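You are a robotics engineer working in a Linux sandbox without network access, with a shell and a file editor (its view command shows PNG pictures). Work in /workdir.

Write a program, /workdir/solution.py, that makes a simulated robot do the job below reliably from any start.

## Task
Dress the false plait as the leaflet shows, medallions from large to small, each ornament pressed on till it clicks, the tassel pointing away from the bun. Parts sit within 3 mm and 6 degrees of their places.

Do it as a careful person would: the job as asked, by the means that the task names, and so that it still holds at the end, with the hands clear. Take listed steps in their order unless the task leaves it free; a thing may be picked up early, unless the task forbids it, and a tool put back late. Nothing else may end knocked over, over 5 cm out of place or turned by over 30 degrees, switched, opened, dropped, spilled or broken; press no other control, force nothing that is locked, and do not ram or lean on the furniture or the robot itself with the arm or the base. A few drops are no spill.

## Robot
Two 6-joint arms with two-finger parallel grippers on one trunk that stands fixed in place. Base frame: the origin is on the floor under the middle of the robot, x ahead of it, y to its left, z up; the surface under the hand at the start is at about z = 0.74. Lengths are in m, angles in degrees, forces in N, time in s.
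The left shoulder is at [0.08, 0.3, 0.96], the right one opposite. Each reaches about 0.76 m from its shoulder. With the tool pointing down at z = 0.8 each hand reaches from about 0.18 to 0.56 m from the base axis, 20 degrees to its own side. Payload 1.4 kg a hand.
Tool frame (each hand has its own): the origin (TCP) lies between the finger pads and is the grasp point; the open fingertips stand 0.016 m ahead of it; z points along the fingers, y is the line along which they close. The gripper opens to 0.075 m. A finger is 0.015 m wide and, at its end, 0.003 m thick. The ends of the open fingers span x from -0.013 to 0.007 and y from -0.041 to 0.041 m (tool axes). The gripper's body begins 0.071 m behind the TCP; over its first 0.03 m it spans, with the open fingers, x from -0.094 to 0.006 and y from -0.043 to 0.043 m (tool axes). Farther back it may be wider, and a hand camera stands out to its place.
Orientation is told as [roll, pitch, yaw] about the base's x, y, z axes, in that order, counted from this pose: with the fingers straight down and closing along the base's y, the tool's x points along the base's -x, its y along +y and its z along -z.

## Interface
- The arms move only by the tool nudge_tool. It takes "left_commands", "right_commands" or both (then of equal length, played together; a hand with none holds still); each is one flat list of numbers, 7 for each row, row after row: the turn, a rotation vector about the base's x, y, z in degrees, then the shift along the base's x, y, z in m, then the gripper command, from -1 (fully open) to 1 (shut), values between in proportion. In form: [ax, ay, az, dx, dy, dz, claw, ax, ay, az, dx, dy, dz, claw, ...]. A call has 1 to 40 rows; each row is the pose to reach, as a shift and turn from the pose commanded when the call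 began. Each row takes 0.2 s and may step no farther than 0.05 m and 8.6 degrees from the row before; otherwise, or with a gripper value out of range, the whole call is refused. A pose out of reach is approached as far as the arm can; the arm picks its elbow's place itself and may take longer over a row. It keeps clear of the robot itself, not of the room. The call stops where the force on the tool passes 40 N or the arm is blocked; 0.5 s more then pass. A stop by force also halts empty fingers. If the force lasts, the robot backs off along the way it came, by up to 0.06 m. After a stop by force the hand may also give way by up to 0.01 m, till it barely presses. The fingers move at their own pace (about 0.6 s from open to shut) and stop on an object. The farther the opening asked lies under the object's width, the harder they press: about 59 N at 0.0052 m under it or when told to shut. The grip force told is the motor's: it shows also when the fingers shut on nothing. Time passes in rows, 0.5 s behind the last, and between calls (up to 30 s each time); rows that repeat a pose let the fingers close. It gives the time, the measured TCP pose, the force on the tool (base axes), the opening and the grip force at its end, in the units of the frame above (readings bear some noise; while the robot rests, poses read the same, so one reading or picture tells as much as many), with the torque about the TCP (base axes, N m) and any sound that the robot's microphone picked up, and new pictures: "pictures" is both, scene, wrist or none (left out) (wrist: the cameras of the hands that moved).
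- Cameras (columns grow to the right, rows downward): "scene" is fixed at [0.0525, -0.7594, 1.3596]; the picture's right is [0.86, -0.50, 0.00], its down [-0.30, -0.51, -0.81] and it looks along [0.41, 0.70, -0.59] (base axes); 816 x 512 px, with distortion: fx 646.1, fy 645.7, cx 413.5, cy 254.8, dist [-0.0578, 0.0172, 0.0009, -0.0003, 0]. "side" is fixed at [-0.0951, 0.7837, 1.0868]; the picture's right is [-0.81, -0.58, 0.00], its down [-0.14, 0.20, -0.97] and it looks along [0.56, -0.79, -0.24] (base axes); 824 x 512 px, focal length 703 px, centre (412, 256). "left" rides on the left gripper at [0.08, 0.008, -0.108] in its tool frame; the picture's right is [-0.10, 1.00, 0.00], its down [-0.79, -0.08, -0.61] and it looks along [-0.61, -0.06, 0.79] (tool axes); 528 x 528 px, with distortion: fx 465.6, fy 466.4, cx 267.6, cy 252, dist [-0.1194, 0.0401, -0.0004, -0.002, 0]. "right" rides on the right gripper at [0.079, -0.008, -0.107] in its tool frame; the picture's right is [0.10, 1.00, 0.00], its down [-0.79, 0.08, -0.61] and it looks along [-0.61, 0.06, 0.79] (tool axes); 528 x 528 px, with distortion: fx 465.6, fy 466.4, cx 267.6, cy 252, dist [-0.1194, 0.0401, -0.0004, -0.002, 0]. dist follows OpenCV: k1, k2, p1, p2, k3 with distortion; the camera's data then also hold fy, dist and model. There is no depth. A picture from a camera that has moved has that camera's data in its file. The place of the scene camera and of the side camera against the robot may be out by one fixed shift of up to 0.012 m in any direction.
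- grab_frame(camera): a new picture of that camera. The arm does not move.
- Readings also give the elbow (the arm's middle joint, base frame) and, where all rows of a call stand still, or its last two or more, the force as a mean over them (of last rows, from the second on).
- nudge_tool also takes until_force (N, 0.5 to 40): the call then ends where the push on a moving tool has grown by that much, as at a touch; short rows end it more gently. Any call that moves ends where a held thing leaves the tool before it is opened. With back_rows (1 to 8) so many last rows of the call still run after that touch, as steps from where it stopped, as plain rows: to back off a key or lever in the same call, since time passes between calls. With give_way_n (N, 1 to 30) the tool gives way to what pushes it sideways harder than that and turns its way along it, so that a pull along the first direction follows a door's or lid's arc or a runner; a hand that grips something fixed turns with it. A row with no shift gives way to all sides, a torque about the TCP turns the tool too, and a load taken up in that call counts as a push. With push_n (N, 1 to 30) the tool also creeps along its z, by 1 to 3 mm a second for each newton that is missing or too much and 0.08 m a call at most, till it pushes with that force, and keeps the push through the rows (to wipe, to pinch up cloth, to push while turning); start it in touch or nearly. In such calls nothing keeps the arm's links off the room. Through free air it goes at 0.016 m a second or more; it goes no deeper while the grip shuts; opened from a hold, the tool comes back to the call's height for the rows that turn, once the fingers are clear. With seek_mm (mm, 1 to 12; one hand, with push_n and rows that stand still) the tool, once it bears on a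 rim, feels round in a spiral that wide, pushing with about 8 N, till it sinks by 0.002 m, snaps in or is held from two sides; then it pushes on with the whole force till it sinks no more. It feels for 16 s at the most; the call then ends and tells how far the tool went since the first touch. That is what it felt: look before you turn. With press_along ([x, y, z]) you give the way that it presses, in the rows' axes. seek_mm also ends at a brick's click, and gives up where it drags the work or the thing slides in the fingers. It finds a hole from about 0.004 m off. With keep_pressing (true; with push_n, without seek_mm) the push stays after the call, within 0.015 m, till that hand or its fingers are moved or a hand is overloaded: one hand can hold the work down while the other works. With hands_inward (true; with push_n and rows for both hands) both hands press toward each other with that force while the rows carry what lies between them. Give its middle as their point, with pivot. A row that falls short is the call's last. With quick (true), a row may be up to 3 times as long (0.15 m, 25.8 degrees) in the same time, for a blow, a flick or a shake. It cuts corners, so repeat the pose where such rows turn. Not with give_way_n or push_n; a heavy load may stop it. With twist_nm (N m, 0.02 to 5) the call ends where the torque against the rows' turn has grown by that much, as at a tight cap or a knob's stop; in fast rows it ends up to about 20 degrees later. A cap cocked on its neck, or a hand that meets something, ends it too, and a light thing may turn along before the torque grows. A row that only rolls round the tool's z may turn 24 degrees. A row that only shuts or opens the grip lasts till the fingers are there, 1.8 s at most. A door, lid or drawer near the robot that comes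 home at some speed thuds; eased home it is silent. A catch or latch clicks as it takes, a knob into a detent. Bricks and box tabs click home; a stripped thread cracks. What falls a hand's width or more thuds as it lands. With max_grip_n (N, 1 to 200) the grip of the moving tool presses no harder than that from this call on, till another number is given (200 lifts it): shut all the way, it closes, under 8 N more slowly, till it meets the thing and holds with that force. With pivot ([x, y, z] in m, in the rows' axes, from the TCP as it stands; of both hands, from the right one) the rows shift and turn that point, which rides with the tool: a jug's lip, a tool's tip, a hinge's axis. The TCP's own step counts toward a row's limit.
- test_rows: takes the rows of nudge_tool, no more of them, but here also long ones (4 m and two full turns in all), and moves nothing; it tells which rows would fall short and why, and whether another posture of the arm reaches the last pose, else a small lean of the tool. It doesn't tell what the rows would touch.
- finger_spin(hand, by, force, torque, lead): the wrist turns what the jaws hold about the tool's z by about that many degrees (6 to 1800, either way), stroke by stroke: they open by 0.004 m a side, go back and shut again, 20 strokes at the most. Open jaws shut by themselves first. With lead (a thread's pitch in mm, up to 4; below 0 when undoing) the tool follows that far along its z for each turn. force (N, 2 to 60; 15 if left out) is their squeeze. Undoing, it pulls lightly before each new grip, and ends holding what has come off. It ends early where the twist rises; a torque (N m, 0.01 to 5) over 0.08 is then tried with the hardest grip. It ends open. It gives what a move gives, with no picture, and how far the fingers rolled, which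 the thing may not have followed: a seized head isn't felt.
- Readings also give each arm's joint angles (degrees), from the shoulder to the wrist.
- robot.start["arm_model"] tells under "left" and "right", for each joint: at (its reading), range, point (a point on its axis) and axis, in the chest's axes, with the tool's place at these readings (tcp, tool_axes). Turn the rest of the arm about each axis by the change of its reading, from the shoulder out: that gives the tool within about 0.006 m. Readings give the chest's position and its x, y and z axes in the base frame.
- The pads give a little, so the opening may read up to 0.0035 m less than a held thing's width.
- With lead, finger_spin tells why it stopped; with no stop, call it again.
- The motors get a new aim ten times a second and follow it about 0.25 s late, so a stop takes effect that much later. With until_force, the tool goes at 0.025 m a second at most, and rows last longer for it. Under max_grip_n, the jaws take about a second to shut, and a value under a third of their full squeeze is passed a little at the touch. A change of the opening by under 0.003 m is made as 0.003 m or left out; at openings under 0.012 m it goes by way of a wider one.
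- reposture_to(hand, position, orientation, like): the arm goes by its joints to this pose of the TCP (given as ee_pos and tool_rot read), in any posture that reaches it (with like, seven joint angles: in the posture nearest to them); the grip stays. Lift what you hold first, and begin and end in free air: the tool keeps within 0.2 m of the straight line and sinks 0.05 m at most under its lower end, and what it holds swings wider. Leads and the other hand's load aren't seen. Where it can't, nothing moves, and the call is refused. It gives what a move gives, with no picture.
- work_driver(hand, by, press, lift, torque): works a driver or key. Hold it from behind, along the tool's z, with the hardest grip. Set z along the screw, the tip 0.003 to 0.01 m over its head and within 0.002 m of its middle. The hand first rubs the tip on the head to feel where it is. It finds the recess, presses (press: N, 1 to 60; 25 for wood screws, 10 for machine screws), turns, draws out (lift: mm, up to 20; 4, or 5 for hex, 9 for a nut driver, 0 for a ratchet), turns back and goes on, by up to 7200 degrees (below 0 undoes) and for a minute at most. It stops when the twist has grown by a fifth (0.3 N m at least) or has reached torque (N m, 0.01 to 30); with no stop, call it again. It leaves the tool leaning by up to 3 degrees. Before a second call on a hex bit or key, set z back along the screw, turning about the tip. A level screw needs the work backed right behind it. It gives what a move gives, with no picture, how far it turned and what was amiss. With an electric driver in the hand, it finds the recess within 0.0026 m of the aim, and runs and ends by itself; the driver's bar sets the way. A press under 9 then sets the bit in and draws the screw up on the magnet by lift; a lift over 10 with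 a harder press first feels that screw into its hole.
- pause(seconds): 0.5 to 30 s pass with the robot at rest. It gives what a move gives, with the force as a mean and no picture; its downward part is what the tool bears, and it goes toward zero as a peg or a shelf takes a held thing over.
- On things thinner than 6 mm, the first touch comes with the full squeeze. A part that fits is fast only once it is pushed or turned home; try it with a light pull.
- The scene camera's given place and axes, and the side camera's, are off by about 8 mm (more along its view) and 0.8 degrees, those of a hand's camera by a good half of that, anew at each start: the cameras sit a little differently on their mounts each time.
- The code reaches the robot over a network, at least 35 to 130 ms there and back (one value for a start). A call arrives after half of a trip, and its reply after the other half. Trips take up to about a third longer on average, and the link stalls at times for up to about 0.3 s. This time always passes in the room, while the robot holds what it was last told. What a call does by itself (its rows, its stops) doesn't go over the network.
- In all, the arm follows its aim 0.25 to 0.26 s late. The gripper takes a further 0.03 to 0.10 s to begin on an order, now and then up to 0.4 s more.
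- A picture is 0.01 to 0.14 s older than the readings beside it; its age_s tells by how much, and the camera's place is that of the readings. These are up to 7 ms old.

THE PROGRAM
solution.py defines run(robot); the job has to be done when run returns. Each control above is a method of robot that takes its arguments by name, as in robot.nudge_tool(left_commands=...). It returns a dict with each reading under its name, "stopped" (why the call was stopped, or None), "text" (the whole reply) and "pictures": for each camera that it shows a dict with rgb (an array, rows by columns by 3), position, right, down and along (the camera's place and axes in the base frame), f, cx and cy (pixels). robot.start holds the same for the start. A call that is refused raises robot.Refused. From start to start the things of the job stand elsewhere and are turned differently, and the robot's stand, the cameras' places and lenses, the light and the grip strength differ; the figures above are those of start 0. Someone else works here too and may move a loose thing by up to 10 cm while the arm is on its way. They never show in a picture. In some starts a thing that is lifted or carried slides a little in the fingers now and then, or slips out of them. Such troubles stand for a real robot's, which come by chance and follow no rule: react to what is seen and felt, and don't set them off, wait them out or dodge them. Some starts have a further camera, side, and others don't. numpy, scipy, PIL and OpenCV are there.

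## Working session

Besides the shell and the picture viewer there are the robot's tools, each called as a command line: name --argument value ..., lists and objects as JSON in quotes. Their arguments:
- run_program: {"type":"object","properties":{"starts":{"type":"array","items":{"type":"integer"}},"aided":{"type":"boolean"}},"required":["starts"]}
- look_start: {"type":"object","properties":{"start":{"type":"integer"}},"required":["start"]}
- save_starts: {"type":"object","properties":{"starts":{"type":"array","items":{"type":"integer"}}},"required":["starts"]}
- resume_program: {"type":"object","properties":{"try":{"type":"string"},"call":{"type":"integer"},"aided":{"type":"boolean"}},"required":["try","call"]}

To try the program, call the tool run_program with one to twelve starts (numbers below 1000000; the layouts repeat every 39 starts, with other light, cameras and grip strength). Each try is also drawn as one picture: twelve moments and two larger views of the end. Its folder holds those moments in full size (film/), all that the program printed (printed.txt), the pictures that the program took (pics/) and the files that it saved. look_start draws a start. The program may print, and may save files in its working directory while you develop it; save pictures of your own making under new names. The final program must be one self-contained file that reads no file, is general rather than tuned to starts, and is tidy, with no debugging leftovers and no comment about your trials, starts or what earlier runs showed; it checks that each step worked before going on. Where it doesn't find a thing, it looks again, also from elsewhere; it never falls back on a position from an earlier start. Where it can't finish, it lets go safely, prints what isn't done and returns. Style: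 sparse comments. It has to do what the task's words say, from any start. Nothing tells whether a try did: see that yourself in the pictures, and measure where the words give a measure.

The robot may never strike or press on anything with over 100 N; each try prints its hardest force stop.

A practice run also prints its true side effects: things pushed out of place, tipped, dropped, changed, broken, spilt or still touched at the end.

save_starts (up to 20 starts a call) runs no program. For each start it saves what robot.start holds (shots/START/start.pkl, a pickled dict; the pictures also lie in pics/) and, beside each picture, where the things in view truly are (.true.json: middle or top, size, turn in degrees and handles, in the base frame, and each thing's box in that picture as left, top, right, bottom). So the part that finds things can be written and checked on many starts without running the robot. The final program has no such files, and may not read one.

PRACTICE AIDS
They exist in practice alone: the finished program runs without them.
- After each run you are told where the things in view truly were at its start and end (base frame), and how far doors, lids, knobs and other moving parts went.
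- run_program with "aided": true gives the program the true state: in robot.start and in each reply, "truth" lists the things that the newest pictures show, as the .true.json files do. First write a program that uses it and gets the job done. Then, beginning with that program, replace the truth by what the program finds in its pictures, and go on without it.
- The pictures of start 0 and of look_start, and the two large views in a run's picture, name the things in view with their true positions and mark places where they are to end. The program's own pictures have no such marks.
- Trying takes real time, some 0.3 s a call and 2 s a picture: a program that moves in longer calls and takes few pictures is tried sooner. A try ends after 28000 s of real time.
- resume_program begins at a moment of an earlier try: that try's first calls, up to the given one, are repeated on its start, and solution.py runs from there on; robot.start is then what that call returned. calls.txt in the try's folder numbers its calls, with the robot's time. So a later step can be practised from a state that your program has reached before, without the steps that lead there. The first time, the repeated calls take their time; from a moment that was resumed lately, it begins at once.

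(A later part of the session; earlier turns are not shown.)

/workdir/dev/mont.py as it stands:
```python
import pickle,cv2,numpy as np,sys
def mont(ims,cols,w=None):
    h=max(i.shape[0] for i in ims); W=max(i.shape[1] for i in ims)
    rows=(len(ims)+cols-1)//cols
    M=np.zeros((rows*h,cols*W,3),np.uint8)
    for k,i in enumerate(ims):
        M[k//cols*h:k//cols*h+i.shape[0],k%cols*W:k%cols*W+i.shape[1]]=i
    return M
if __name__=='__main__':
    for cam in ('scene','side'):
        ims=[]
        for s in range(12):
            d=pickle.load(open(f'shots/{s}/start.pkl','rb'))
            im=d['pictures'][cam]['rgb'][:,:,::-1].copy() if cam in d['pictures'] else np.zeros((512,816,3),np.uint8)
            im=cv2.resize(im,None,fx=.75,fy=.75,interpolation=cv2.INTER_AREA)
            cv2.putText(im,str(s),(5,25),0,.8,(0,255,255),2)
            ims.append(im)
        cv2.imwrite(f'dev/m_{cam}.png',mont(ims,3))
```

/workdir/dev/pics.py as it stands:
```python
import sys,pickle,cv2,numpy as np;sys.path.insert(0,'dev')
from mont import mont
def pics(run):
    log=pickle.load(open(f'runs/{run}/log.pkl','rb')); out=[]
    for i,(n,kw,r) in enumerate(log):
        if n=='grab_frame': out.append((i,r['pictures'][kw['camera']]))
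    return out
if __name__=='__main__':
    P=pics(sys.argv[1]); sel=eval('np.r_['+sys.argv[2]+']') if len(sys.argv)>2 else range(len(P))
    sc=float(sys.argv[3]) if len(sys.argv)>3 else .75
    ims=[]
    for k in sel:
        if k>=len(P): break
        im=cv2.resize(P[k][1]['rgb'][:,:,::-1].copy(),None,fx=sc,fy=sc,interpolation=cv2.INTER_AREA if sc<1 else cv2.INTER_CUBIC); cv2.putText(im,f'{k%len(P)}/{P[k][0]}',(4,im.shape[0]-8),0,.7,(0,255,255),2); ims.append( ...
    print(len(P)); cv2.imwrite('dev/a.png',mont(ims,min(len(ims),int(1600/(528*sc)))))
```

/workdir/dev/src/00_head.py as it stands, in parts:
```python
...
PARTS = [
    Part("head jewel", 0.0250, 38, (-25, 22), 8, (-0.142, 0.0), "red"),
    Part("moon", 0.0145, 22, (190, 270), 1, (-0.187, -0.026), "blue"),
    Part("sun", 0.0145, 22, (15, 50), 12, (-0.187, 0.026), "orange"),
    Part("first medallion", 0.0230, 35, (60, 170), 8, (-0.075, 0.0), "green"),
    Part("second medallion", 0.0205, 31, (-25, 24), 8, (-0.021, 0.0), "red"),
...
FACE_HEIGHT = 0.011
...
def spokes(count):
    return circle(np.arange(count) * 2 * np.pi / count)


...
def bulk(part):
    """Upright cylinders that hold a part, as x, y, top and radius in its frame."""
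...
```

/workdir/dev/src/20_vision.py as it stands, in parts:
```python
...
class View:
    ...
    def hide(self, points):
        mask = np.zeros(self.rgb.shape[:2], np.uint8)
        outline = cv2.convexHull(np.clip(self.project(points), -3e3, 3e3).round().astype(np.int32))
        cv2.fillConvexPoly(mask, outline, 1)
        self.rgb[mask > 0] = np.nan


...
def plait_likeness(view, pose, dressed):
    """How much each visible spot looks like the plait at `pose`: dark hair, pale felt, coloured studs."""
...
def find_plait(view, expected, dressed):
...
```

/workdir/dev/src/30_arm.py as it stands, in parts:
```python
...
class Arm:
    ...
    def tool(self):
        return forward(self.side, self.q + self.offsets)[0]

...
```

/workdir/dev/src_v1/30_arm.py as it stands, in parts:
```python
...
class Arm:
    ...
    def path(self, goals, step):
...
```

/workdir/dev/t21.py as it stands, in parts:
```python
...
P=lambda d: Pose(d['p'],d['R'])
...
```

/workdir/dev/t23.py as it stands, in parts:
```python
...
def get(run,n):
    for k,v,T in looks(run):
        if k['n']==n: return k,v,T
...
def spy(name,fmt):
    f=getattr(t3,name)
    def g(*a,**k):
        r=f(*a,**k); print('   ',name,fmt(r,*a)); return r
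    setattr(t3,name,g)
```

```bash
cd /workdir; cat dev/exp/logger.py dev/exp/trace.py; cat dev/t23.py dev/t25.py dev/t26.py dev/t16.py; ls runs; ls dev dev/exp
```

```text
# ---- dev only
import pickle, traceback
np.set_printoptions(precision=2, suppress=True, linewidth=200)
class Logged:
    def __init__(s, robot):
        s._r = robot; s.start = robot.start; s.Refused = robot.Refused; s.log = [('start', {}, robot.start)]; s.last = robot.start
    def __getattr__(s, name):
        f = getattr(s._r, name)
        def call(**kw):
            try: r = f(**kw)
            except s.Refused as e:
                s.log.append((name, kw, 'REFUSED ' + str(e))); raise
            s.log.append((name, kw, r)); s.last = r
            return r
        return call
    def note(s, tag, **kw): s.log.append(('note', tag, kw))
def truth_parts(T):
    out = {}
    for x in (T['things'] if isinstance(T, dict) else T):
        n = x['name']
        if 'centre' not in x: continue
        c = np.array(x['centre'], float)
        if n == 'false plait': out['plait'] = level([c[0], c[1], PAD_Z], np.radians(x['yaw'])); continue
        if 'tassel' in n: p = TASSEL; c -= .021 * circle(np.radians(x['yaw']))
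        elif 'moon' in n: p = MOON
        elif 'sun' in n: p = PARTS[2]
        elif 'head' in n: p = PARTS[0]
        elif 'medallion' in n: p = min(PARTS[3:8], key=lambda p: abs(2 * p.radius - x['size'][0]))
        else: continue
        c[2] = x['foot_top_z'][0] + FACE_HEIGHT
        out[p] = level(c, np.radians(x['yaw'])); out[p].raw = x
    return out
_run = run
def run(robot):
    import contextlib
    robot = Logged(robot); err = ''
    with open('out.txt', 'w') as f, contextlib.redirect_stdout(f):
        try: _run(robot)
        except Exception: err = traceback.format_exc(); print(err)
        finally: pickle.dump(robot.log, open('log.pkl', 'wb'))
    print(err[-400:] or ''.join(l for l in open('out.txt') if l[0].isupper())[-500:])

# ---- dev tracing
import time as _time, sys as _sys
_S = np.array([1e3] * 3 + [57.3] * 3); _T = {}; _G = {}
def _nm(t): return t if isinstance(t, str) else t.name.split()[0]
def _truth():
    r = _G['job'].robot.last
    if 'truth' in r: _T.update(truth_parts(r['truth']))
    return _T
def _wrap(owner, name, after=None, before=None):
    f = owner[name] if isinstance(owner, dict) else getattr(owner, name)
    def g(*a, **k):
        c = before(*a, **k) if before else None
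        r = f(*a, **k)
        if after: after(r, c, *a, **k)
        return r
    if isinstance(owner, dict): owner[name] = g
    else: setattr(owner, name, g)
_wrap(Job, '__init__', before=lambda s, r: _G.update(job=s, n=0) or setattr(s, 'robot', r))
def _pic(r, c, arm):
    _G['n'] += 1
    c = _G.pop('look', None)
    if c is None: return
    j = _G['job']; _truth(); q = inverse(arm.side, camera_pose(r) @ arm.given_mount.inverse())
    j.robot.note('look', n=_G['n'] - 1, side=arm.side, tool=vars(forward(arm.side, q + arm.offsets)[0]), mount=vars(arm.mount), gap=arm.gap, dressed=len(j.dressed), q=q, offsets=arm.offsets.copy(),
                 map={_nm(t): vars(j.map[t]) for t in j.map.tilts}, **c)
    print(f'#{_G["n"] - 1}', end='')
_wrap(Arm, 'picture', _pic)
_wrap(Arm, 'look', before=lambda arm: _G.update(look=dict(by=_sys._getframe(2).f_code.co_name, hold=arm.load and dict(vars(arm.hold)))))
def _ncall(): return sum(e[0] != "note" for e in _G["job"].robot.log) - 1
def _setback(s, msg): Exception.__init__(s, msg); print(f'\nSetback c{_ncall()}', str(msg)[:110])
Setback.__init__ = _setback
def _see(r, c, m, arm, t, s):
    print(f'  see {_nm(t)} {s.support:.2f} jump', c[0], 'res', ((m[t](_f := s.pose.inverse()(c[1].p) if t is PLAIT else np.zeros(3)) - (arm.tool @ c[1].inverse() @ s.pose)(_f)) * 1e3).round(1), 'off', np.degrees(arm.offsets).round(1), 'TILTED' if np.any(m.tilts[t]) else '')
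_wrap(Map, 'see', _see, lambda m, arm, t, s: (((s.pose - m[t]) * _S).round(1) if t in m else 'new', arm.tool))
def _plan(r, c, pl, part, *a):
    print(f'plan {_nm(part)} call {sum(e[0] != "note" for e in _G["job"].robot.log) - 1}', r.arm.side, np.degrees(hand_angles((pl.map[part] @ r.grasp).R)).round(), r.rest and r.rest.p)
_wrap(Planner, 'plan', _plan)
def _held(r, c, arm, view): print('  held change', (((arm.tool @ arm.hold) - (arm.tool @ c)) * _S).round(1), 'pinch in part', (arm.hold.inverse()(PINCH) * 1e3).round(1), 'gap %.1f' % (arm.gap * 1e3 - 2e3 * arm.load.radius))
_wrap(Arm, 'see_load', _held, lambda arm, *a: arm.hold)
_miss = lambda arm, goal, point, *a: ((arm.tool(point) - goal(point)) * 1e3).round(1)
_wrap(Arm, 'settle', lambda r, c, *a: print('  settle', c[0], '->', _miss(*a), len(a[0].robot.log) - c[1]), lambda *a: (_miss(*a), len(a[0].robot.log)))
_wrap(Arm, 'press', lambda r, c, arm, goal, f: print('  press', _miss(arm, goal, arm.hold(FOOT)), r, len(arm.robot.log) - c), lambda *a: len(a[0].robot.log))
_wrap(Arm, 'seek', lambda r, c, arm, *a: print('Seek', _nm(arm.load), r, arm.robot.log[c][2].get(f'the {arm.side} tool went since the first touch')), lambda *a: len(a[0].robot.log))
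def _send(r, c, arm, *a, **k):
    for l in arm.robot.last['text'].split('\n'):
        if 'out of reach' in l or l.startswith('stopped') or l.startswith('heard') and l != 'heard: snap': print('  !', l[:200])
_wrap(Arm, 'send', _send)
def _done(r, c, j, part):
    T = _truth()
    if part in T and 'plait' in T: print('true', _nm(part), (((T['plait'] @ seat(part)).inverse() @ T[part] - Pose()) * _S).round(1), T[part].raw['tilt'])
_wrap(Job, 'dress', _done)
_wrap(Job, 'misfit', lambda r, c, j, arm, part: print('  misfit %.1f mm %.1f deg' % (r[0] * 1e3, r[1] * 57.3)))
import sys;sys.path.insert(0,'dev')
from t21 import *
import t3
nm=lambda p:p.name.split()[0]
def get(run,n):
    for k,v,T in looks(run):
        if k['n']==n: return k,v,T
S=np.array([1e3]*3+[57.3]*3)
def spy(name,fmt):
    f=getattr(t3,name)
    def g(*a,**k):
        r=f(*a,**k); print('   ',name,fmt(r,*a)); return r
    setattr(t3,name,g)
# true tool poses for all looks
import sys;sys.path.insert(0,'dev')
from t23 import *
from multiprocessing import Pool
def one(run):
    out=[]
    for k,v,T in looks(run):
        part=PARTS[min(k['dressed'],8)]; tool=P(k['tool'])
        if k['by']=='pick':
            e=P(k['map'][nm(part)]); s=t3.find_parts(v,e,.03,[part]).get(part)
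            if not s: continue
            t=T[part]; d=s.pose.yaw-t.yaw; t=t@level([0,0,0],d-wrap(d,2*np.pi/(22 if part is MOON else part.folds))); what=nm(part)
        elif k['by'] in('bring','misfit'):
            if k['hold']:
                for x,y,top,radius in bulk(part):
                    rim=spokes(24)*(radius+.002); v.hide((tool@P(k['hold']))(np.vstack([rim+[x,y,top],rim+[x,y,-FACE_HEIGHT]])))
            s=find_plait(v,P(k['map']['plait']),PARTS[:k['dressed']]); t=T['plait']; what='plait'
            if not s or s.support<70: continue
        else: continue
        out.append((run,k['n'],k['side'],what,k['q'],vars(t@s.pose.inverse()@tool)))
    return out
if __name__=='__main__':
    with Pool(2) as p: R=sum(p.map(one,[r[5:] for r in sorted(glob.glob('runs/'+sys.argv[1]+'*'))]),[])
    pickle.dump(R,open('dev/t25.pkl','wb')); print(len(R))
import sys;sys.path.insert(0,'dev')
from t23 import *
from scipy.optimize import least_squares
R=pickle.load(open('dev/t25.pkl','rb'))
W=1/np.array([.0015]*3+[.006]*3)
def A(side,q,x): return forward(side,q+x[:6])[0].moved(x[6:9])
def A0(side,q,x): return forward(side,q+x[:6])[0].moved([*x[6:8],0])
def C(side,q,x): return Pose(forward(side,q)[0].p+x[6:9],forward(side,q+x[:6])[0].R)
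def D(side,q,x): return forward(side,q+x[:6])[0]@Pose(x[6:9])
for key in sorted({r[0:3:2] for r in R}):
    L=[r for r in R if r[0:3:2]==key and r[3]!='moon']; o=f'{key[0][9:]:2} {key[1][0]} {len(L)}'
    for f in (A0,A,C,D):
        res=lambda x:np.r_[np.concatenate([(P(r[5])-f(key[1],r[4],x))*W for r in L]),x/.1]
        s=least_squares(res,np.zeros(9),loss='soft_l1'); E=s.fun[:-9].reshape(-1,6)/W*S
        o+=f' |{f.__name__} {s.cost/len(L):.1f}'
        if f in (A,C): o+=f' {np.degrees(s.x[:6]).round(1)} {(s.x[6:]*1e3).round()}'
        if f is A: bad=[(r[1],e.round().astype(int).tolist()) for r,e in zip(L,E) if np.linalg.norm(e[:3])>6]
    print(o,bad)
import sys;sys.path.insert(0,'dev')
import t3
for f in sorted(t3.glob.glob('dev/src/[345]*.py')): exec(compile(open(f).read(),f,'exec'),vars(t3))
from t3 import *
from lay import layout
class A:
    def __init__(s,side): s.side=side;s.offsets=np.zeros(6);s.given_mount=s.mount=Pose([.08,0,-.108],np.transpose([[0,1,0],[-.79,0,-.61],[-.61,0,.79]]))
for s in eval(sys.argv[1]):
    T,P,L,_=layout(s); m=Map(); m.put(PLAIT,P); pl=Planner([A('left'),A('right')],m); pl.note_surroundings()
    for p in PARTS: m.put(p,level(T[p].p,P.yaw+wrap(T[p].yaw-P.yaw,2*np.pi/p.folds)))
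    o=f'{s:2d} ';t0=time.time()
    for p in PARTS:
        o+='|'
        for k in range(3):
            try: mv=pl.plan(p,[])
            except Setback: o+=' FAIL'; break
            dest=mv.rest or P@seat(p); i=GRASPS.index(mv.grasp); a=pl.arms.index(mv.arm)
            c=pl.costs(p,m[p],.009)[a,i]+pl.costs(p,dest,.009 if mv.rest else .003,0 if mv.rest else 25)[a,i]
            o+='%s%.0f/%.0f:%.0f%s'%(mv.arm.side[0].upper(),*np.degrees(hand_angles((dest@mv.grasp).R)[:2]),c,'>' if mv.rest else '')
            m.put(p,dest)
            if not mv.rest: break
    print(o,'%.0fs'%(time.time()-t0),flush=True)
002_start1
004_start0
005_start0
005_start2
006_start2
007_start13
007_start2
007_start34
008_start0
009_start0
010_start0
010_start14
010_start5
010_start7
011_start0
012_start0
013_start0
013_start3
014_start0
015_start0
016_start0
016_start3
017_start0
018_start3
019_start1
019_start13
019_start14
019_start15
019_start22
019_start34
019_start4
019_start8
020_start15
dev:
G.pkl
a.png
an1.py
an2.py
an3.py
b.png
base0.py
base1.py
build.sh
cal.py
cams.pkl
ed.py
exp
face.py
fing.py
kin.py
kin0.py
lay.py
level.py
m_scene.png
m_side.png
mont.py
moves.pkl
moves.py
names.py
padmodel.py
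pics.py
rect.py
sfm.py
src
src_v1
src_v2
t1.pkl
t1.py
t10.pkl
t10.py
t11.py
t12.py
t13.py
t14.py
t15.py
t16.py
t17.pkl
t17.py
t18.py
t19.py
t2.py
t20.py
t21.pkl
t21.py
t22.py
t23.py
t24.py
t25.pkl
t25.py
t26.py
t27.pkl
t27.py
t28.py
t29.py
t3.py
t30.py
t31.py
t32.py
t4.py
t5.py
t6.py
t7.py
t8.py
t9.py
tab.py
vis0.py
z1.py

dev/exp:
e0.py
e1.py
e2.py
e3.py
e4.py
e5.py
e8.py
logger.py
trace.py
```

```bash
cd /workdir; cp -r dev/src dev/src_v3; cat dev/t21.py dev/t3.py; python3 dev/t26.py | cut -c1-110; cat dev/t32.py | head -40
```

```text
# held part: error of sighting and of pre-grasp estimate, relative to the plait, in ray coordinates
import sys;sys.path.insert(0,'dev')
from t3 import *
exec(open('dev/exp/logger.py').read().split('_run = run')[0])
P=lambda d: Pose(d['p'],d['R'])
def looks(run):
    log=pickle.load(open(f'runs/{run}/log.pkl','rb')); T={}
    for i,e in enumerate(log):
        if e[0]=='note' and e[1]=='look':
            r=log[i-1][2]; T.update(truth_parts(r['truth']) if 'truth' in r else {}); k=e[2]
            v=View(r['pictures'][k['side']],P(k['tool'])@P(k['mount']))
            for h in finger_hulls(k['gap']): v.hide(P(k['tool'])(h))
            yield k,v,dict(T)
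def held(run):
    last=None
    for k,v,T in looks(run):
        if k['by']=='bring' and k['hold']:
            if last!='bring': pre=P(k['hold'])
            yield k,v,T,PARTS[k['dressed']],pre
        last=k['by']
if __name__=='__main__':
  out=[]
  for run in sys.argv[1:]:
    for k,v,T,part,pre in held(run):
        tool=P(k['tool']); v0=View.__new__(View); v0.__dict__=dict(v.__dict__); v0.rgb=v.rgb.copy()
        s=match_face(v,tool@P(k['hold']),part,.008)
        if s is None: print(run,k['n'],'none'); continue
        for x,y,top,radius in bulk(part) if 'bulk' in globals() else [(0,0,.003,part.radius)]:
            rim=spokes(24)*(radius+.001); v.hide(s.pose(np.vstack([rim+[x,y,top],rim+[x,y,-FACE_HEIGHT]])))
        pl=find_plait(v,P(k['map']['plait']),PARTS[:k['dressed']])
        if pl is None: continue
        true=pl.pose@T['plait'].inverse()@T[part]
        ray=unit(true.p-v.camera.p); lat=unit(np.cross(UP,ray)); B=np.array([ray,lat,np.cross(ray,lat)])
        print(run,k['n'],k['side'],part.name[:6].ljust(6),'%.2f'%s.support,'elev %.0f'%np.degrees(np.arcsin(-ray[2])),'sight',(B@(s.pose.p-true.p)*1e3).round(1),'pre',(B@((tool@pre).p-true.p)*1e3).round(1),'sd',(np.sqrt(np.diag(B@s.covariance[:3,:3]@B.T))*1e3).round(1))
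        out.append((run,k['n'],PARTS.index(part),v0.rgb,{a:(vars(b) if a=='camera' else b) for a,b in vars(v0).items() if a!='rgb'},vars(true),vars(s.pose),vars(tool@pre)))
  pickle.dump(out,open('dev/t21.pkl','wb'))
import sys,pickle,time,glob;sys.path.insert(0,'dev')
from tab import things
for f in sorted(glob.glob('dev/src/[012]*.py')): exec(compile(open(f).read(),f,'exec'))
np.set_printoptions(precision=2,suppress=True,linewidth=200)
def truth_parts(T):
    out={}
    for x in T:
        n=x['name']
        if 'centre' not in x: continue
        c=np.array(x['centre'],float)
        if 'tassel' in n: p=TASSEL; c-=.021*circle(np.radians(x['yaw']))
        elif 'moon' in n: p=MOON
        elif 'sun' in n: p=PARTS[2]
        elif 'head' in n: p=PARTS[0]
        elif 'medallion' in n: p=min(PARTS[3:8],key=lambda p:abs(2*p.radius-x['size'][0]))
        else: continue
        c[2]=x['foot_top_z'][0]+FACE_HEIGHT
        out[p]=level(c,np.radians(x['yaw']))
    return out
def campose(p): return Pose(p['position'],np.array([p['right'],p['down'],p['along']]).T)
if __name__=='__main__':
    res={p:[] for p in PARTS}; miss={p:[] for p in PARTS}; t0=time.time()
    for s in range(40):
        d=pickle.load(open(f'shots/{s}/start.pkl','rb')); T=truth_parts(things(s))
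        for side in ('left','right'):
            v=View(d['pictures'][side],campose(d['pictures'][side]))
            tool=Pose(d[side+'_ee_pos'],Rotation.from_euler('xyz',d[side+'_tool_rot'],degrees=True).as_matrix()@TOOL_DOWN)
            for h in finger_hulls(.075): v.hide(tool(h))
            c=v.on_plane([[264,230]],.7545)[0]
            F=find_parts(v,level(c),.2,PARTS)
            for p in PARTS:
                if p not in T: continue
                px=v.project(T[p].p)
                if p in F:
                    e=np.r_[(F[p].pose.p-T[p].p)*1e3,np.degrees(wrap(F[p].pose.yaw-T[p].yaw,2*np.pi/p.folds)),np.degrees(F[p].pose.tilt),F[p].support]
                    res[p].append(e)
                    if np.linalg.norm(e[:3])>40 or abs(e[3])>12 and p.folds==1: print('BAD',s,side,p.name,e)
                elif np.isfinite(v.sample(T[p](spokes(8)*.03))).all(): miss[p].append((s,side))
    print(time.time()-t0)
    for p in PARTS:
        E=np.array(res[p]); print(p.name,len(E),'miss',miss[p])
        if len(E): print('   ',np.median(E,0),E.std(0), np.percentile(E[:,3],[0,10,25,50,75,90,100]))
1  l 21 |A0 5.0 |A 4.6 [-0.2  1.   1.7 -2.  -0.9 -2.6] [ 6.  2. 10.] |C 5.7 [ 2.5  0.3  0.3  0.3 -1.5 -5.1] [ 
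1  r 22 |A0 2.5 |A 2.5 [-0.   0.4  0.5  0.8  0.5  0.1] [ 8. -2.  2.] |C 3.9 [ 1.7  0.5  0.5  0.5  0.3 -1.7] [ 
13 l 29 |A0 1.1 |A 1.1 [ 0.4  0.9 -0.3 -1.1 -0.8 -1.2] [-5.  2.  3.] |C 1.4 [ 1.9 -0.2 -0.2 -0.2 -1.2 -2.6] [-
13 r 14 |A0 1.3 |A 1.2 [ 0.9  0.   1.4 -2.6 -2.3  0.4] [-1.  2.  6.] |C 1.2 [ 0.8 -0.4 -0.4 -0.4 -2.3  0.5] [0
14 l 30 |A0 1.5 |A 1.5 [ 0.1  0.4  0.6  1.1 -0.7 -1.1] [11. -1.  2.] |C 3.9 [ 0.8  0.7  0.7  0.7 -0.8 -1.9] [ 
14 r 14 |A0 1.6 |A 1.6 [ 0.5  0.9  1.2  2.2 -0.2 -1.7] [19. -4.  4.] |C 7.0 [-0.1  1.4  1.4  1.4 -0.1 -1. ] [ 
15 l 27 |A0 2.1 |A 2.1 [-0.2 -0.7  0.8 -5.3  0.6 -0.4] [-20.   2.  -0.] |C 5.2 [ 0.6 -1.7 -1.7 -1.7  0.3 -1.1]
15 r 17 |A0 3.8 |A 3.7 [ 0.8  0.8  0.2 -2.5 -2.3 -4.4] [-8. -0.  6.] |C 5.2 [ 0.8 -0.5 -0.5 -0.5 -2.4 -4.4] [-
22 l 29 |A0 1.9 |A 1.8 [ 0.1 -0.   1.8  0.7 -0.4  0.5] [14.  1.  4.] |C 5.7 [-0.4  0.8  0.8  0.8 -0.2  1. ] [ 
22 r 13 |A0 1.2 |A 1.2 [ 0.1 -0.2  1.  -1.4  0.7  2.6] [ 0. -1.  2.] |C 1.7 [ 0.2 -0.2 -0.2 -0.2  0.7  2.4] [-
34 l 33 |A0 1.2 |A 1.2 [ 0.   0.8  0.  -1.7 -0.5 -0.5] [-4.  2.  6.] |C 1.7 [ 0.7 -0.3 -0.3 -0.3 -0.7 -1. ] [-
34 r 20 |A0 1.5 |A 1.4 [ 1.  -1.2  0.1  2.1 -3.5 -0.2] [  5.   5. -10.] |C 1.5 [-1.1  0.3  0.3  0.3 -3.   1.7]
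4  l 23 |A0 1.6 |A 1.5 [-0.1  1.6 -0.5  1.9  1.4 -0.2] [ 8. -1.  7.] |C 3.0 [ 1.1  1.   1.   1.   1.  -1.3] [ 
4  r 21 |A0 1.3 |A 1.3 [-0.3 -0.  -0.2 -3.2  2.5  1.7] [-16.  -5.   1.] |C 3.1 [-0.3 -1.2 -1.2 -1.2  2.5  1.7]
8  l 32 |A0 2.3 |A 2.3 [-0.  -0.5  2.2 -1.3 -0.6 -3.2] [5. 2. 3.] |C 3.0 [-0.2  0.1  0.1  0.1 -0.5 -3.1] [ 0. 
8  r 19 |A0 1.0 |A 1.0 [ 0.1 -0.6 -0.7 -1.2 -0.3  2.2] [-10.  -1.  -7.] |C 1.6 [ 0.3 -0.8 -0.8 -0.8 -0.3  2. ]
import sys;sys.path.insert(0,'dev')
from t31 import *
def pearls(h=0): return [('''        self.layers = np.dstack([layers, *shading, np.ones(self.spots.shape)])
''',f'''        band = np.exp(-((np.abs(self.spots) - part.radius + PEARL_INSET) / 0.002) ** 2)
        beads = band * np.exp(1j * part.pearls * np.angle(self.spots + {h} * self.slant)) * (blur < 2.5)
        self.layers = np.dstack([layers, *shading, beads.real, beads.imag, np.ones(self.spots.shape)])
''')]
sel=lambda c:c[6]=='bring' and (c[2] is MOON or c[1]%2==0 and c[2].radius<.016)
def rob(I,E):
    for m in (True,False):
        e=E[[(C[i][2] is MOON)==m for i in I]]; md=np.nanmedian(e,0)
        print('   moon' if m else '   rest','none',np.isnan(e[:,0]).sum(),'med',md.round(2),'p85',np.nanpercentile(np.abs(e-md),85,axis=0).round(1)[[0,3,4]],'max',np.nanmax(np.abs(e),0).round(1)[:5],'min sc %.2f'%np.nanmin(e[:,5]))
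import contextlib,io
def go(V,sel=sel):
  for name,v in V.items():
    variant(*v); print(name)
    with contextlib.redirect_stdout(io.StringIO()): r=ev(sel,False)
    rob(*r)
if __name__=='__main__':
  go(dict(pnd=proj+[norm(1),drawn],pn5d=proj+[norm(.5),drawn],pndP=proj+[norm(1),drawn]+pearls(),pn5dP=proj+[norm(.5),drawn]+pearls(),pnP=proj+[norm(1)]+pearls(),pndP5=proj+[norm(1),drawn]+pearls(.0005)))
```

```bash
cd /workdir; head -90 runs/019_start8/out.txt | cut -c1-170
```

```text
#4  see plait 202.00 jump new res [-0.1 -0.4 -0.2] off [-0.   0.3  0.2  0.1  0.4 -0.1] 
#5  see plait 142.00 jump [ 2.1 -8.  -4.2  1.   0.6 -0.2] res [-0.3  0.6  0.3] off [ 0.1  0.2  0.  -0.3 -0.1 -1.9] 
#6  see plait 206.00 jump [-1.8 -8.8 -3.5 -0.8  2.6 -3.1] res [-0.1 -0.6 -0.7] off [ 1.1  0.1 -0.2 -2.2 -0.5  2.2] 
#7  see head 0.97 jump new res [-1.   0.1  1. ] off [ 1.1  0.1 -0.3 -2.2 -0.4  2.2] 
  see moon 0.95 jump new res [-4.3 -1.8  6. ] off [ 1.1  0.  -0.4 -2.2 -0.3  2.2] 
  see third 0.89 jump new res [-2.3 -0.4  2.2] off [ 1.1  0.  -0.4 -2.2 -0.3  2.2] 
  see tassel 0.96 jump new res [ 0.3  0.  -0.4] off [ 1.1  0.  -0.4 -2.1 -0.3  2.2] 
plan head call 16 right [-4. 20.  0.] [ 0.45 -0.02  0.77]
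#8  see head 0.98 jump [ 2.  -1.   1.2 -0.6  0.1 -0.1] res [-0.1  0.   0.1] off [ 1.2  0.2 -0.6 -2.1 -0.2  2. ] 
#9  see head 0.97 jump [ 0.2  0.7 -0.1 -0.4  0.2 -0. ] res [-0.1 -0.1  0.1] off [ 1.1  0.3 -0.6 -2.1 -0.1  2. ] 
  settle [-1.9 -0.3 -0. ] -> [ 0.8 -0.7  0.4] 2
  settle [ 0.4 -0.9  2.5] -> [ 0.5 -0.7  1.2] 4
#10  held change [-0.1  0.2 -0.4  0.2  0.1 -0. ] pinch in part [-0.   0.6 -2.2] gap -2.0
  see plait 104.00 jump [ 0.6  1.   0.4  0.   0.3 -0.6] res [-0.  -0.1 -0.2] off [ 1.2  0.1 -0.1 -2.6 -0.1  2.3] 
#11  held change [ 0.1  0.  -0.1  0.  -0.  -0. ] pinch in part [ 0.   0.5 -2.1] gap -2.0
  see plait 90.00 jump [ 0.1 -0.2 -0.1  0.   0.1 -0.1] res [-0.  0. -0.] off [ 1.2  0.1 -0.1 -2.6 -0.2  2.3] 
#12  held change [ 0.2  0.   0.3  0.3 -1.1 -0.4] pinch in part [ 0.1  0.3 -2.3] gap -2.0
  settle [-1.7 -0.8  2.4] -> [0.2 0.8 0.3] 3
plan head call 41 left [-30.  20.   0.] None
#13  see head 0.98 jump [ 0.5 -5.2  2.8 -0.5 -0.7  1.1] res [-0.   0.   0.1] off [ 1.3 -0.   0.3  0.  -0.  -2.9] 
#14  see head 0.97 jump [ 0.  -0.2 -0.1 -0.4 -0.4  0. ] res [-0.  0.  0.] off [ 1.4  0.   0.3  0.2 -0.1 -2.9] 
  settle [ 0.8  0.1 -0. ] -> [ 0.8  0.1 -0. ] 0
  settle [-0.2  0.2  3. ] -> [0.6 0.4 0.6] 3
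#15  held change [ 0.2 -0.3  0.3 -0.4 -1.7  0.1] pinch in part [-0.2 -0.1 -3.5] gap -1.2
  see plait 141.00 jump [ 1.5  0.1 -2.3  0.8  0.3  0.4] res [-0.2  0.6 -0.2] off [ 1.5 -0.2  0.6 -0.1 -0.5 -3.2] 
#16  held change [ 0.  -0.  -0.   0.   0.2  0. ] pinch in part [-0.2 -0.1 -3.4] gap -1.2
  see plait 112.00 jump [ 0.8  1.  -1.3  0.4  0.2  0.2] res [-0.1  0.1 -0. ] off [ 1.4 -0.3  0.7 -0.3 -0.7 -3.1] 
#17  held change [ 0. -0. -0. -0.  0.  0.] pinch in part [-0.2 -0.1 -3.4] gap -1.2
  settle [-1.2  0.4  4.1] -> [-0.5  0.5  0.7] 2
  settle [-0.5  0.5  6.2] -> [0.4 0.6 0.1] 4
  press [ 0.8 -0.7 -0.6] True 3
#18  see plait 132.00 jump [ 0.2 -0.2 -0.1  0.2  0.1  0. ] res [-0.   0.1 -0.2] off [ 1.4 -0.3  0.7 -0.3 -0.7 -3.2] 
  see head 0.97 jump [-0.5  0.2  0.8  0.4 -0.4 -0. ] res [-0.  0.  0.] off [ 1.4 -0.2  0.7 -0.3 -0.8 -3.2] 
  misfit 0.0 mm -0.1 deg
true head [-0.   0.5  0.2  0.   0.   0. ] 0
plan moon call 70 right [26. 20. -0.] [ 0.45 -0.05  0.77]
#19  see moon 0.97 jump [ 2.3 -0.2 -2.5 -0.5  0.3  0.2] res [-1.2 -0.6  1.7] off [ 1.2 -0.1  0.  -2.7 -0.1  2.4] 
#20  see moon 0.92 jump [ 1.8  2.  -2.8 -1.5  4.5  0.9] res [-0.9 -0.6  1. ] off [ 1.  -0.3  0.2 -3.2  0.1  2.5] 
  settle [-0.3 -0.3  0. ] -> [-0.3 -0.3  0. ] 0
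  settle [-0.7 -1.   2.3] -> [0.6 0.5 1.2] 2
#21  held change [ 0.2  0.6 -0.2 -0.2  0.6 -0.3] pinch in part [ 0.   0.6 -2.3] gap -1.4
  see plait 127.00 jump [ 2.   1.2  3.1  0.7 -0.6  0.1] res [0.1 0.2 0.1] off [ 1.1 -0.2  0.1 -2.7 -0.   2.6] 
#22  held change [ 0.2  0.1 -0.1 -0.1 -0.1  0. ] pinch in part [ 0.2  0.5 -2.2] gap -1.4
  see plait 104.00 jump [-2.2  2.5  0.7  0.3 -0.1  0.3] res [ 0.2 -0.1 -0. ] off [ 0.6  0.  -0.2 -2.5  0.   3.1] 
#23  held change [ 0.2  0.1 -0.1  0.3 -0.5 -0.1] pinch in part [ 0.4  0.3 -2.1] gap -1.4
  settle [1.2 0.4 4.5] -> [ 0.1 -0.6  0.1] 4
plan moon call 93 left [-29.  20.  -0.] None
#24  see moon 0.96 jump [-5.  -4.1  3.3 -0.9 -0.1  0.3] res [-0.1  0.1  0.1] off [ 1.4 -0.2  0.7 -0.2 -0.6 -2.8] 
#25  see moon 0.96 jump [-1.  -1.5 -0.  -1.2  0.1 -0.5] res [ 0.2  0.1 -0.1] off [ 1.5 -0.1  0.9 -0.2 -0.5 -2.8] 
  settle [ 1.  -0.2 -0. ] -> [-0.   0.7 -0.2] 2
  settle [ 1.2 -0.7  3.5] -> [0.7 0.5 1.2] 6
#26  held change [ 0.7 -0.1  0.5  0.   0.6 -0. ] pinch in part [-0.1 -0.3 -3.1] gap -1.1
  see plait 73.00 jump [-1.7  2.9 -3.1  0.3  0.7  0.3] res [-0.1  0.1 -0.2] off [ 1.3 -0.3  0.8 -0.4 -0.7 -2.8] 
#27  held change [ 0.1 -0.  -0.1  0.2  0.2  0.1] pinch in part [-0.1 -0.4 -3. ] gap -1.1
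  see plait 57.00 jump [ 0.8  1.3  0.  -0.1  0.3  0.2] res [-0.3 -0.2 -0. ] off [ 1.  -0.4  0.9 -0.6 -0.6 -2.7] 
#28  held change [ 0.2  0.  -0.1  0.1 -0.3  0. ] pinch in part [-0.1 -0.5 -2.9] gap -1.1
  settle [-2.3  1.   3.6] -> [-0.4 -0.3 -1. ] 6
  settle [-0.4 -0.3  4.5] -> [ 0.5 -0.2  0.9] 3
  press [ 2.1 -1.  -2.5] True 6
#29  see plait 87.00 jump [-0.6 -1.1  0.1 -0.1  0.  -0.2] res [-0.1 -0.1  0.1] off [ 1.  -0.4  0.9 -0.6 -0.5 -2.7] 
  see moon 0.97 jump [-0.7  0.4  0.9 -0.6 -0.7  0. ] res [-0.2  0.   0.2] off [ 1.  -0.4  0.9 -0.5 -0.5 -2.7] 
  misfit 0.9 mm 0.1 deg
true moon [-0.6 -0.3  0.2  0.   0.   0. ] 0
#30#31  see sun 0.97 jump new res [-0.3  0.2  0.7] off [ 1.  -0.4  0.9 -0.4 -0.5 -2.7] 
  see first 0.94 jump new res [-1.7 -0.2  2.2] off [ 1.  -0.4  0.9 -0.5 -0.5 -2.7] 
  see second 0.97 jump new res [-1.6  0.5  2.1] off [ 1.1 -0.4  0.9 -0.4 -0.6 -2.7] 
  see fourth 0.96 jump new res [ 0.1  0.  -0.2] off [ 1.1 -0.4  0.9 -0.4 -0.6 -2.7] 
  see fifth 0.83 jump new res [-2.2  0.2  3.7] off [ 1.1 -0.4  0.9 -0.4 -0.6 -2.7] 
plan sun call 139 left [10. 20.  0.] None
#32  see sun 0.97 jump [ 0.  -2.   0.9  0.5 -0.2 -0. ] res [ 0.4  0.1 -0.6] off [ 1.3 -0.4  0.9 -0.3 -0.7 -2.8] 
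#33  see sun 0.96 jump [-0.4 -1.4  0.8  0.7  0.  -0. ] res [ 0.4  0.2 -0.4] off [ 1.4 -0.4  0.8 -0.2 -0.8 -2.7] 
  settle [-1.3 -0.2 -0. ] -> [-0.9 -0.   0.1] 1
  settle [0.7 0.2 3.8] -> [-0.6 -0.4  0.7] 1
#34  held change [ 0.4 -0.   0.7  0.5 -0.7  0.3] pinch in part [ 0.2 -1.  -3.8] gap -1.6
  see plait 68.00 jump [ 0.4  2.9  0.4 -0.4  0.3  0.4] res [-0.1 -0.4  0. ] off [ 1.  -0.4  0.8 -0.3 -0.7 -2.8] 
#35  held change [-0.  -0.   0.  -0.1  0.3  0.1] pinch in part [ 0.2 -1.  -3.8] gap -1.6
  see plait 45.00 jump [-0.5 -0.4  1.6 -0.4  0.1 -0.2] res [-0.1 -0.2  0. ] off [ 1.  -0.4  0.8 -0.3 -0.5 -2.8] 
#36  held change [-0.   0.  -0.   0.   0.2  0.1] pinch in part [ 0.2 -0.9 -3.8] gap -1.6
  settle [-3.6  1.3  2.1] -> [-0.6  0.1  1.2] 2
  settle [-0.6  0.1  6.7] -> [ 0.3 -0.4  1. ] 4
  press [ 0.2 -0.6  1. ] True 3
#37  see plait 43.00 jump [-0.5 -0.8  0.6 -0.1  0.1 -0.2] res [ 0.  -0.  -0.2] off [ 1.  -0.3  0.8 -0.4 -0.5 -2.8] 
  see sun 0.96 jump [-0.3 -0.2 -0.1 -0.  -0.3  0. ] res [-0.1 -0.   0.1] off [ 1.  -0.3  0.8 -0.3 -0.5 -2.8] 
  misfit 0.6 mm 0.4 deg
true sun [-0.5 -0.3  0.2  0.   0.   0. ] 0
plan first call 166 left [10. 20.  0.] None
#38  see first 0.96 jump [ 3.2 -1.2 -0.1  0.6  0.3 -0.1] res [-0.6 -0.   0.7] off [ 1.1 -0.2  0.7 -0.3 -0.6 -2.8] 
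#39  see first 0.95 jump [-0.2  0.3  0.2  0.3  0.5 -0.1] res [ 0.1 -0.  -0.1] off [ 1.1 -0.2  0.6 -0.3 -0.6 -2.8] 
  settle [-1.9 -0.4 -0. ] -> [-0.8  0.2 -0.1] 1
  settle [-1.7 -0.5  1.2] -> [0.1 0.1 1.2] 3
```

```bash
cd /workdir; grep -A26 "plan fifth" runs/019_start8/out.txt | cut -c1-140; grep -h -B2 "press" runs/019*/out.txt | grep -v "^--" | paste - - - | sed 's/  */ /g' | awk -F'->' '{print $2 "->" $3}' | sed 's/settle \[[^]]*\]//' | cut -c1-110
```

```text
plan fifth call 307 left [-50.  20.  -0.] None
#62  see fifth 0.90 jump [ 1.   3.7 -3.5  1.3 -0.2 -0.1] res [-0.6  0.7  1.4] off [ 1.4 -0.1  0.5 -0.1 -0.4 -3.4] 
#63  see fifth 0.90 jump [ 0.4 -0.7 -0.8  0.8 -0.3  0.2] res [-0.2  0.3  0.4] off [ 1.6 -0.1  0.5  0.1 -0.6 -3.2] 
  settle [-0.4  0.3 -0. ] -> [-0.4  0.3 -0. ] 0
  settle [-0.3 -0.3  3.3] -> [0.3 0.7 0.9] 2
#64  held change [-0.2 -0.1  0.1  1.3 -0.   0.2] pinch in part [-0.2 -0.1 -2.9] gap -1.4
  see plait 102.00 jump [-2.7 -1.6  2.1 -0.   0.5  0.6] res [-0.2  0.1 -0.4] off [ 1.7  0.   0.7 -0.3 -0.5 -3.9] 
#65  held change [-0.   0.1  0.1  0.  -0.   0. ] pinch in part [-0.2 -0.  -3. ] gap -1.4
  see plait 88.00 jump [ 0.1 -0.9  0.1 -0.   0.2 -0.1] res [-0.2  0.2  0.1] off [ 1.8  0.1  0.7 -0.3 -0.5 -3.9] 
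#66  held change [-0.1  0.1  0.1  0.  -0.2  0.1] pinch in part [-0.1  0.  -3. ] gap -1.4
  settle [-0.3  0.8  3.9] -> [-0.7  0.1  0.8] 3
  settle [-0.7  0.1  6.3] -> [ 3.1 -2.7  5.9] 5
  ! stopped in row 3 (left hand): the arm was blocked; the commanded pose is now the measured one
  press [ 3.6 -3.1  5.8] False 8
Seek fifth False [0.001, -0.0009, 0.0008]
  ! stopped in row 3 (left hand): the arm was blocked; the commanded pose is now the measured one
  press [ 1.   0.9 -0.4] False 6
#67  held change [ 0.2 -0.1  0.3  3.8  4.7 -0.1] pinch in part [-0.   0.1 -3.4] gap -1.4
  see plait 99.00 jump [-0.5 -0.4  0.6  0.1  0.2 -0. ] res [-0.1  0.1 -0.3] off [ 1.8  0.1  0.7 -0.4 -0.5 -3.9] 
#68  held change [ 0.   0.   0.   0.2  0.1 -0. ] pinch in part [-0.   0.1 -3.4] gap -1.4
  see plait 83.00 jump [-0.  -0.5  0.9  0.   0.1 -0. ] res [-0.   0.  -0.2] off [ 1.8  0.1  0.8 -0.4 -0.5 -3.9] 
#69  held change [-0.   0.   0.  -0.2 -0.1  0. ] pinch in part [ 0.   0.1 -3.4] gap -1.4
  settle [-2.9  3.4 -1.1] -> [ 0.3  0.2 -0.4] 4
  settle [0.3 0.2 5.1] -> [-0.3  0.4  0.3] 5
  press [-1.  -0.3  0.1] True 5
#70  see plait 104.00 jump [ 0.4  0.1  0.1 -0.  -0.  -0. ] res [-0. -0. -0.] off [ 1.8  0.1  0.8 -0.4 -0.5 -3.9] 
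  see fifth 0.91 jump [ 1.   0.8  0.7 -0.3 -0.5  0.1] res [-0.1  0.1  0.1] off [ 1.8  0.1  0.8 -0.4 -0.5 -3.9] 
 [-0.2 0.7 -0.5] 1	  -> [-0. 0.6 0.7] 2	 press [-0.1 0.7 0.3] True 4
 [-0.3 -0.5 -0.7] 2	  -> [-0.8 0.1 -0.2] 2	 press [-0.7 0.9 -1.7] True 4
 [-0.6 0. -0.3] 2	  -> [-0.1 0.3 0.7] 2	 press [-0.4 0.1 -0.1] True 3
 [ 0.5 -0.1 0.9] 2	  -> [-0.5 -0.5 0.7] 4	 press [-0.7 -0.7 0.7] True 3
 [-0.8 0.5 -1.2] 8	  -> [-1.6 -0.5 1.9] 5	 press [-1.2 0.2 1.6] True 4
 [-0.1 0.8 0.6] 3	  -> [-0.7 0.2 0.7] 2	 press [-0.3 -0.1 -0.3] True 4
 [-0.6 0.1 -0.8] 3	  -> [-0.8 -0.1 1.1] 5	 press [-0.5 0. 0.5] True 4
 [-0.5 0.5 0.9] 4	  -> [-1.6 0.1 1.5] 5	 press [-1.7 0.4 1.4] True 3
 [-0.6 0.3 1.2] 1	  -> [ 0.8 -0.3 1.4] 5	 press [ 0.7 -0.9 1. ] True 3
 [-1.2 0. -1.4] 8	  -> [ 0.1 -0.3 0.9] 3	 press [-0.4 -0.2 0.4] True 3
 [ 0.3 -0.3 0.6] 5	  -> [ 0.5 -0.1 0.4] 2	 press [-0.8 0.6 -1.6] True 5
 [ 0.5 -0.1 -0.3] 3	  -> [-0.2 0.3 1. ] 3	 press [-0.1 0.8 0.9] True 3
 [-0.4 0.3 -0.7] 2	  -> [-0.2 0.3 -0.2] 2	 press [-0.8 0.3 -0.2] True 3
 [-0.7 0.4 -0. ] 3	  -> [-0.3 0.7 0.8] 1	 press [-0.8 0.5 0.1] True 4
 [ 0.5 -0.4 -0.5] 2	  -> [-0. -0.7 0.7] 1	 press [-0.1 -0.6 0.1] True 4
 [0.1 0.3 0.9] 4	  -> [-0.5 0.5 1.2] 3	 press [-0.1 0.1 -0.3] True 4
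 [-0.1 0.4 0.8] 6	  -> [-0. 0.5 0.6] 4	 press [-0. 1. 0.8] True 5
 [-0.4 0.5 -0.3] 3	  -> [ 1.1 -0.6 1.1] 5	 press [0.8 0.1 0.7] True 3
 [ 0.2 -0.1 1. ] 3	  -> [-0.1 -0.2 0.3] 3	 press [-0.5 0.4 -0.1] True 4
 [0.2 0. 0.1] 5	  -> [-0.4 0.7 0.6] 3	 press [-1.6 1.7 -0.6] True 4
 [ 0.8 -0.1 -0.2] 1	  -> [ 0.7 -1.1 1.2] 5	 press [ 1. -0.4 1.1] True 4
 [-0.5 0.5 0.4] 2	  -> [0.8 0.1 0.3] 2	 press [ 1. -0.2 -0.4] True 3
 [-0.6 0.6 0.1] 2	  -> [ 0.6 -0.7 1.1] 5	 press [ 0.9 -1.1 0.7] True 4
 [-0.6 0.1 0.8] 2	  -> [0.6 0.6 2.8] 5	 press [-0.9 0.9 0.5] True 5
 [0.4 0. 0.7] 3	  -> [ 1. -0.9 0.7] 5	 press [ 0.8 -1.1 0.2] True 4
 [-0.2 -0.6 0.8] 5	  -> [-0.5 -0.5 1.2] 5	 press [ 0. -0.3 0.8] True 3
 [-0.8 -0.3 -0.2] 2	  -> [-0.8 -0.1 1.2] 5	 press [-1.3 -1.1 0.7] True 4
 [-0.1 -0.5 -0.4] 4	  -> [0. 0.2 0.1] 4	 press [ 1.4 -0.4 -0.6] True 4
 [0.7 0.5 1. ] 5	  -> [-0.5 1.4 0.5] 5	 press [-0.4 1.3 -1.2] True 4
 [-0.5 -0.4 1.1] 2	  -> [1.2 1.3 3.4] 5	 press [-0.1 0.4 1. ] True 3
 [-0.4 0.7 -0.6] 3	  -> [0. 0.3 0.7] 3	 press [ 0.2 0.1 -0.2] True 3
 [0. 0.7 0.2] 4	  -> [1.1 0.3 3.7] 5	 press [0.5 1.1 1.3] True 4
 [-0.1 -0.5 -0.9] 4	  -> [-0.2 0. 0.2] 2	 press [ 0.1 0.1 -0. ] True 4
 [ 0.5 0.6 -1.3] 8	  -> [ 0.5 -0.1 0.6] 1	 press [ 0.1 -0.3 -0.1] True 3
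 [-0.6 0.4 0.4] 2	  -> [-0.3 0.6 0.4] 2	 press [-0.5 0.5 0.2] True 3
 [-0.4 0.1 0.3] 2	  -> [0.4 1.6 1.5] 5	 press [1. 1.3 1.4] True 3
 [ 0.1 -0.6 1.1] 2	  -> [-0.2 0. 1. ] 3	 press [-0.5 -0.1 0.4] True 3
 [-0.2 -0.6 -0.4] 1	  -> [ 0.6 -0.5 -0.4] 3	 press [ 0.4 0. -2.1] True 4
 [-0.5 0.2 -0.6] 6	  -> [-0.6 -0.6 1.1] 3	 press [-0.4 -0.4 0.5] True 5
 [-0.2 0.8 0.9] 1	  -> [-0.1 -0.1 0.6] 3	 press [-0.5 -0.3 -0.4] True 4
 [-0.8 0.4 0.7] 5	  -> [0.2 0.5 0.9] 3	 press [-0.5 0.2 0.6] True 3
 [-0.6 -0.3 -0.4] 2	  -> [-0.5 -0.6 0.7] 2	 press [-0.7 -0.7 0.4] True 3
 [-0.3 0.4 0.6] 1	  -> [-0.7 -0.1 0.4] 4	 press [ 0.1 0.4 -0.1] True 3
 [ 0.3 -0.3 0.3] 5	  -> [-0.4 -0.5 3.9] 5	 press [-1.8 0.8 1.1] True 3
 [-0.2 0.4 0. ] 1	  -> [-0.2 1.3 0.7] 5	 press [-0. 0.8 0.5] True 3
 [ 0.7 -0.5 0.8] 1	  -> [0. 0.4 0.5] 3	 press [ 0.2 0.4 -0. ] True 5
 [-0.6 0.2 0.2] 1	  -> [ 0.4 -0.2 1. ] 3	 press [ 2.4 -0.8 -2.4] True 5
 [-0.5 -0.4 -0.4] 4	  -> [ 0.1 -0.3 1.8] 5	 press [-0.1 -0.5 1.4] True 3
 [ 0.1 -0.6 1.1] 1	  -> [ 0. -0.3 1.2] 2	 press [ 0.5 0.1 -0. ] True 3
 [0.5 0.2 1. ] 2	  -> [ 0.2 -0.5 0.6] 4	 press [ 0.2 -0.7 0.2] True 3
 [-0.7 0.4 -0.5] 3	  -> [-0.3 0.6 0.9] 2	 press [-0.1 0. -0. ] True 5
 [ 0.1 -0.4 0.1] 4	  -> [-0.6 -1.9 0.7] 5	 press [ 0.2 -1.3 0.2] True 5
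 [-0.6 0.2 0.4] 5	  -> [-0.5 -1.2 1. ] 5	 press [ 0.1 -0.8 0.9] True 5
 [ 0. -0.3 0.7] 4	  -> [-0.1 0.2 2.3] 5	 press [ 0.2 -1.2 2.2] True 4
 [-0.4 -0.4 0.4] 5	  -> [-0.7 0.5 1.1] 1	 press [-0.8 0.1 0.5] True 4
 [-0.2 -0.1 0.6] 1	  -> [0.7 2. 2.2] 5	 press [ 0.7 -0.1 -0.5] True 3
 [-0.9 0.5 -3.2] 8	  -> [-1. -1.2 1.4] 5	 press [-0.8 0. 0.5] True 3
 [-2.1 2.1 -1.8] 8	  -> [ 0. 0.1 -0.4] 4	 press [-0.1 0.5 -1.3] True 3
 [0.7 0.3 0.5] 3	 ! stopped in row 3 (left hand): the arm was blocked; the commanded pose is now the measured 
 [-0.3 -0.3 -1. ] 7	  -> [-0.4 0.2 0.3] 3	 press [-0.3 0.4 0.3] True 4
 [ 0.3 -0.3 -0.5] 3	  -> [-0.4 0.8 0.6] 1	 press [-0.4 0.6 0.4] True 4
 [ 0. -0.7 -0.8] 3	  -> [-0.4 0.2 1.1] 1	 press [-0.2 0.7 0.4] True 3
 [-0.2 0.1 -0.8] 4	  -> [ 0.4 -0.3 1.7] 5	 press [0.1 0.9 1.6] True 3
 [-0.5 0.5 0.7] 2	  -> [0.4 0.6 0.1] 4	 press [ 0.8 -0.7 -0.6] True 3
 [-0.4 -0.3 -1. ] 6	  -> [ 0.5 -0.2 0.9] 3	 press [ 2.1 -1. -2.5] True 6
 [-0.6 0.1 1.2] 2	  -> [ 0.3 -0.4 1. ] 4	 press [ 0.2 -0.6 1. ] True 3
 [-0.4 0.3 -0.9] 5	  -> [0.7 0.1 0.7] 4	 press [ 0.8 -0.1 0.1] True 3
 [-0.4 0.7 0.4] 5	  -> [0.1 0.3 0.5] 4	 press [-0.3 -0.4 0.6] True 3
 [-0.3 0.7 0.2] 4	  -> [ 0.4 -0.5 0.6] 3	 press [ 0.2 0.5 -0.6] True 5
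 [ 0.4 0.5 -3.5] 8	  -> [0.7 0.3 1.2] 4	 press [0.5 0.1 0.4] True 5
 [ 3.1 -2.7 5.9] 5	 ! stopped in row 3 (left hand): the arm was blocked; the commanded pose is now the measure
->
 [ 0.3 0.2 -0.4] 4	  -> [-0.3 0.4 0.3] 5	 press [-1. -0.3 0.1] True 5
 [0.2 0.1 0.8] 2	  -> [ 0.9 -0. 3.8] 5	 press [ 0.4 -1.8 1.4] True 3
```

```bash
cd /workdir; cat > dev/t33.py <<'E'
import sys;sys.path.insert(0,'dev')
from t23 import *
k,v,T=get('019_start22',39); part=PARTS[k['dressed']]; tool=P(k['tool']); print(part.name,k['by'])
if k['hold']:
    for x,y,top,radius in bulk(part):
        rim=spokes(24)*(radius+.001); v.hide((tool@P(k['hold']))(np.vstack([rim+[x,y,top],rim+[x,y,-FACE_HEIGHT]])))
e=P(k['map']['plait'])
spy('fit',lambda r,*a: r and (((r.pose-e)*S).round(1),r.support,[len(x.points) for x in a[4]], plait_likeness(v,r.pose,PARTS[:k['dressed']]).sum().round(), len(plait_likeness(v,r.pose,PARTS[:k['dressed']]))))
print(t3.find_plait(v,e,PARTS[:k['dressed']]))
E
python3 dev/t33.py | awk 'NR==1||NR%5==1'; python3 dev/pics.py 019_start22 38,39 0.8
```

```text
second medallion bring
    fit (array([ 1.2, -0.3, -0. , -0.2, -0.3,  0.2]), 82, [0, 0, 0, 10, 4, 0, 0, 0, 0, 69], np.float64(84.0), 86)
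    fit (array([ 1.2, -0.3, -0. , -0.2, -0.3,  0.2]), 82, [0, 0, 0, 10, 4, 0, 0, 0, 0, 69], np.float64(84.0), 86)
    fit (array([ 1.2, -0.3, -0. , -0.2, -0.3,  0.2]), 82, [0, 0, 0, 10, 4, 0, 0, 0, 0, 69], np.float64(84.0), 86)
    fit (array([ 1.2, -0.3, -0. , -0.2, -0.3,  0.2]), 82, [0, 0, 0, 10, 4, 0, 0, 0, 0, 69], np.float64(84.0), 86)
    fit (array([ 1.2, -0.3, -0. , -0.2, -0.3,  0.2]), 82, [0, 0, 0, 10, 4, 0, 0, 0, 0, 69], np.float64(84.0), 86)
       [ 0.,  0.,  0.,  0.,  0.,  0.],
75
```

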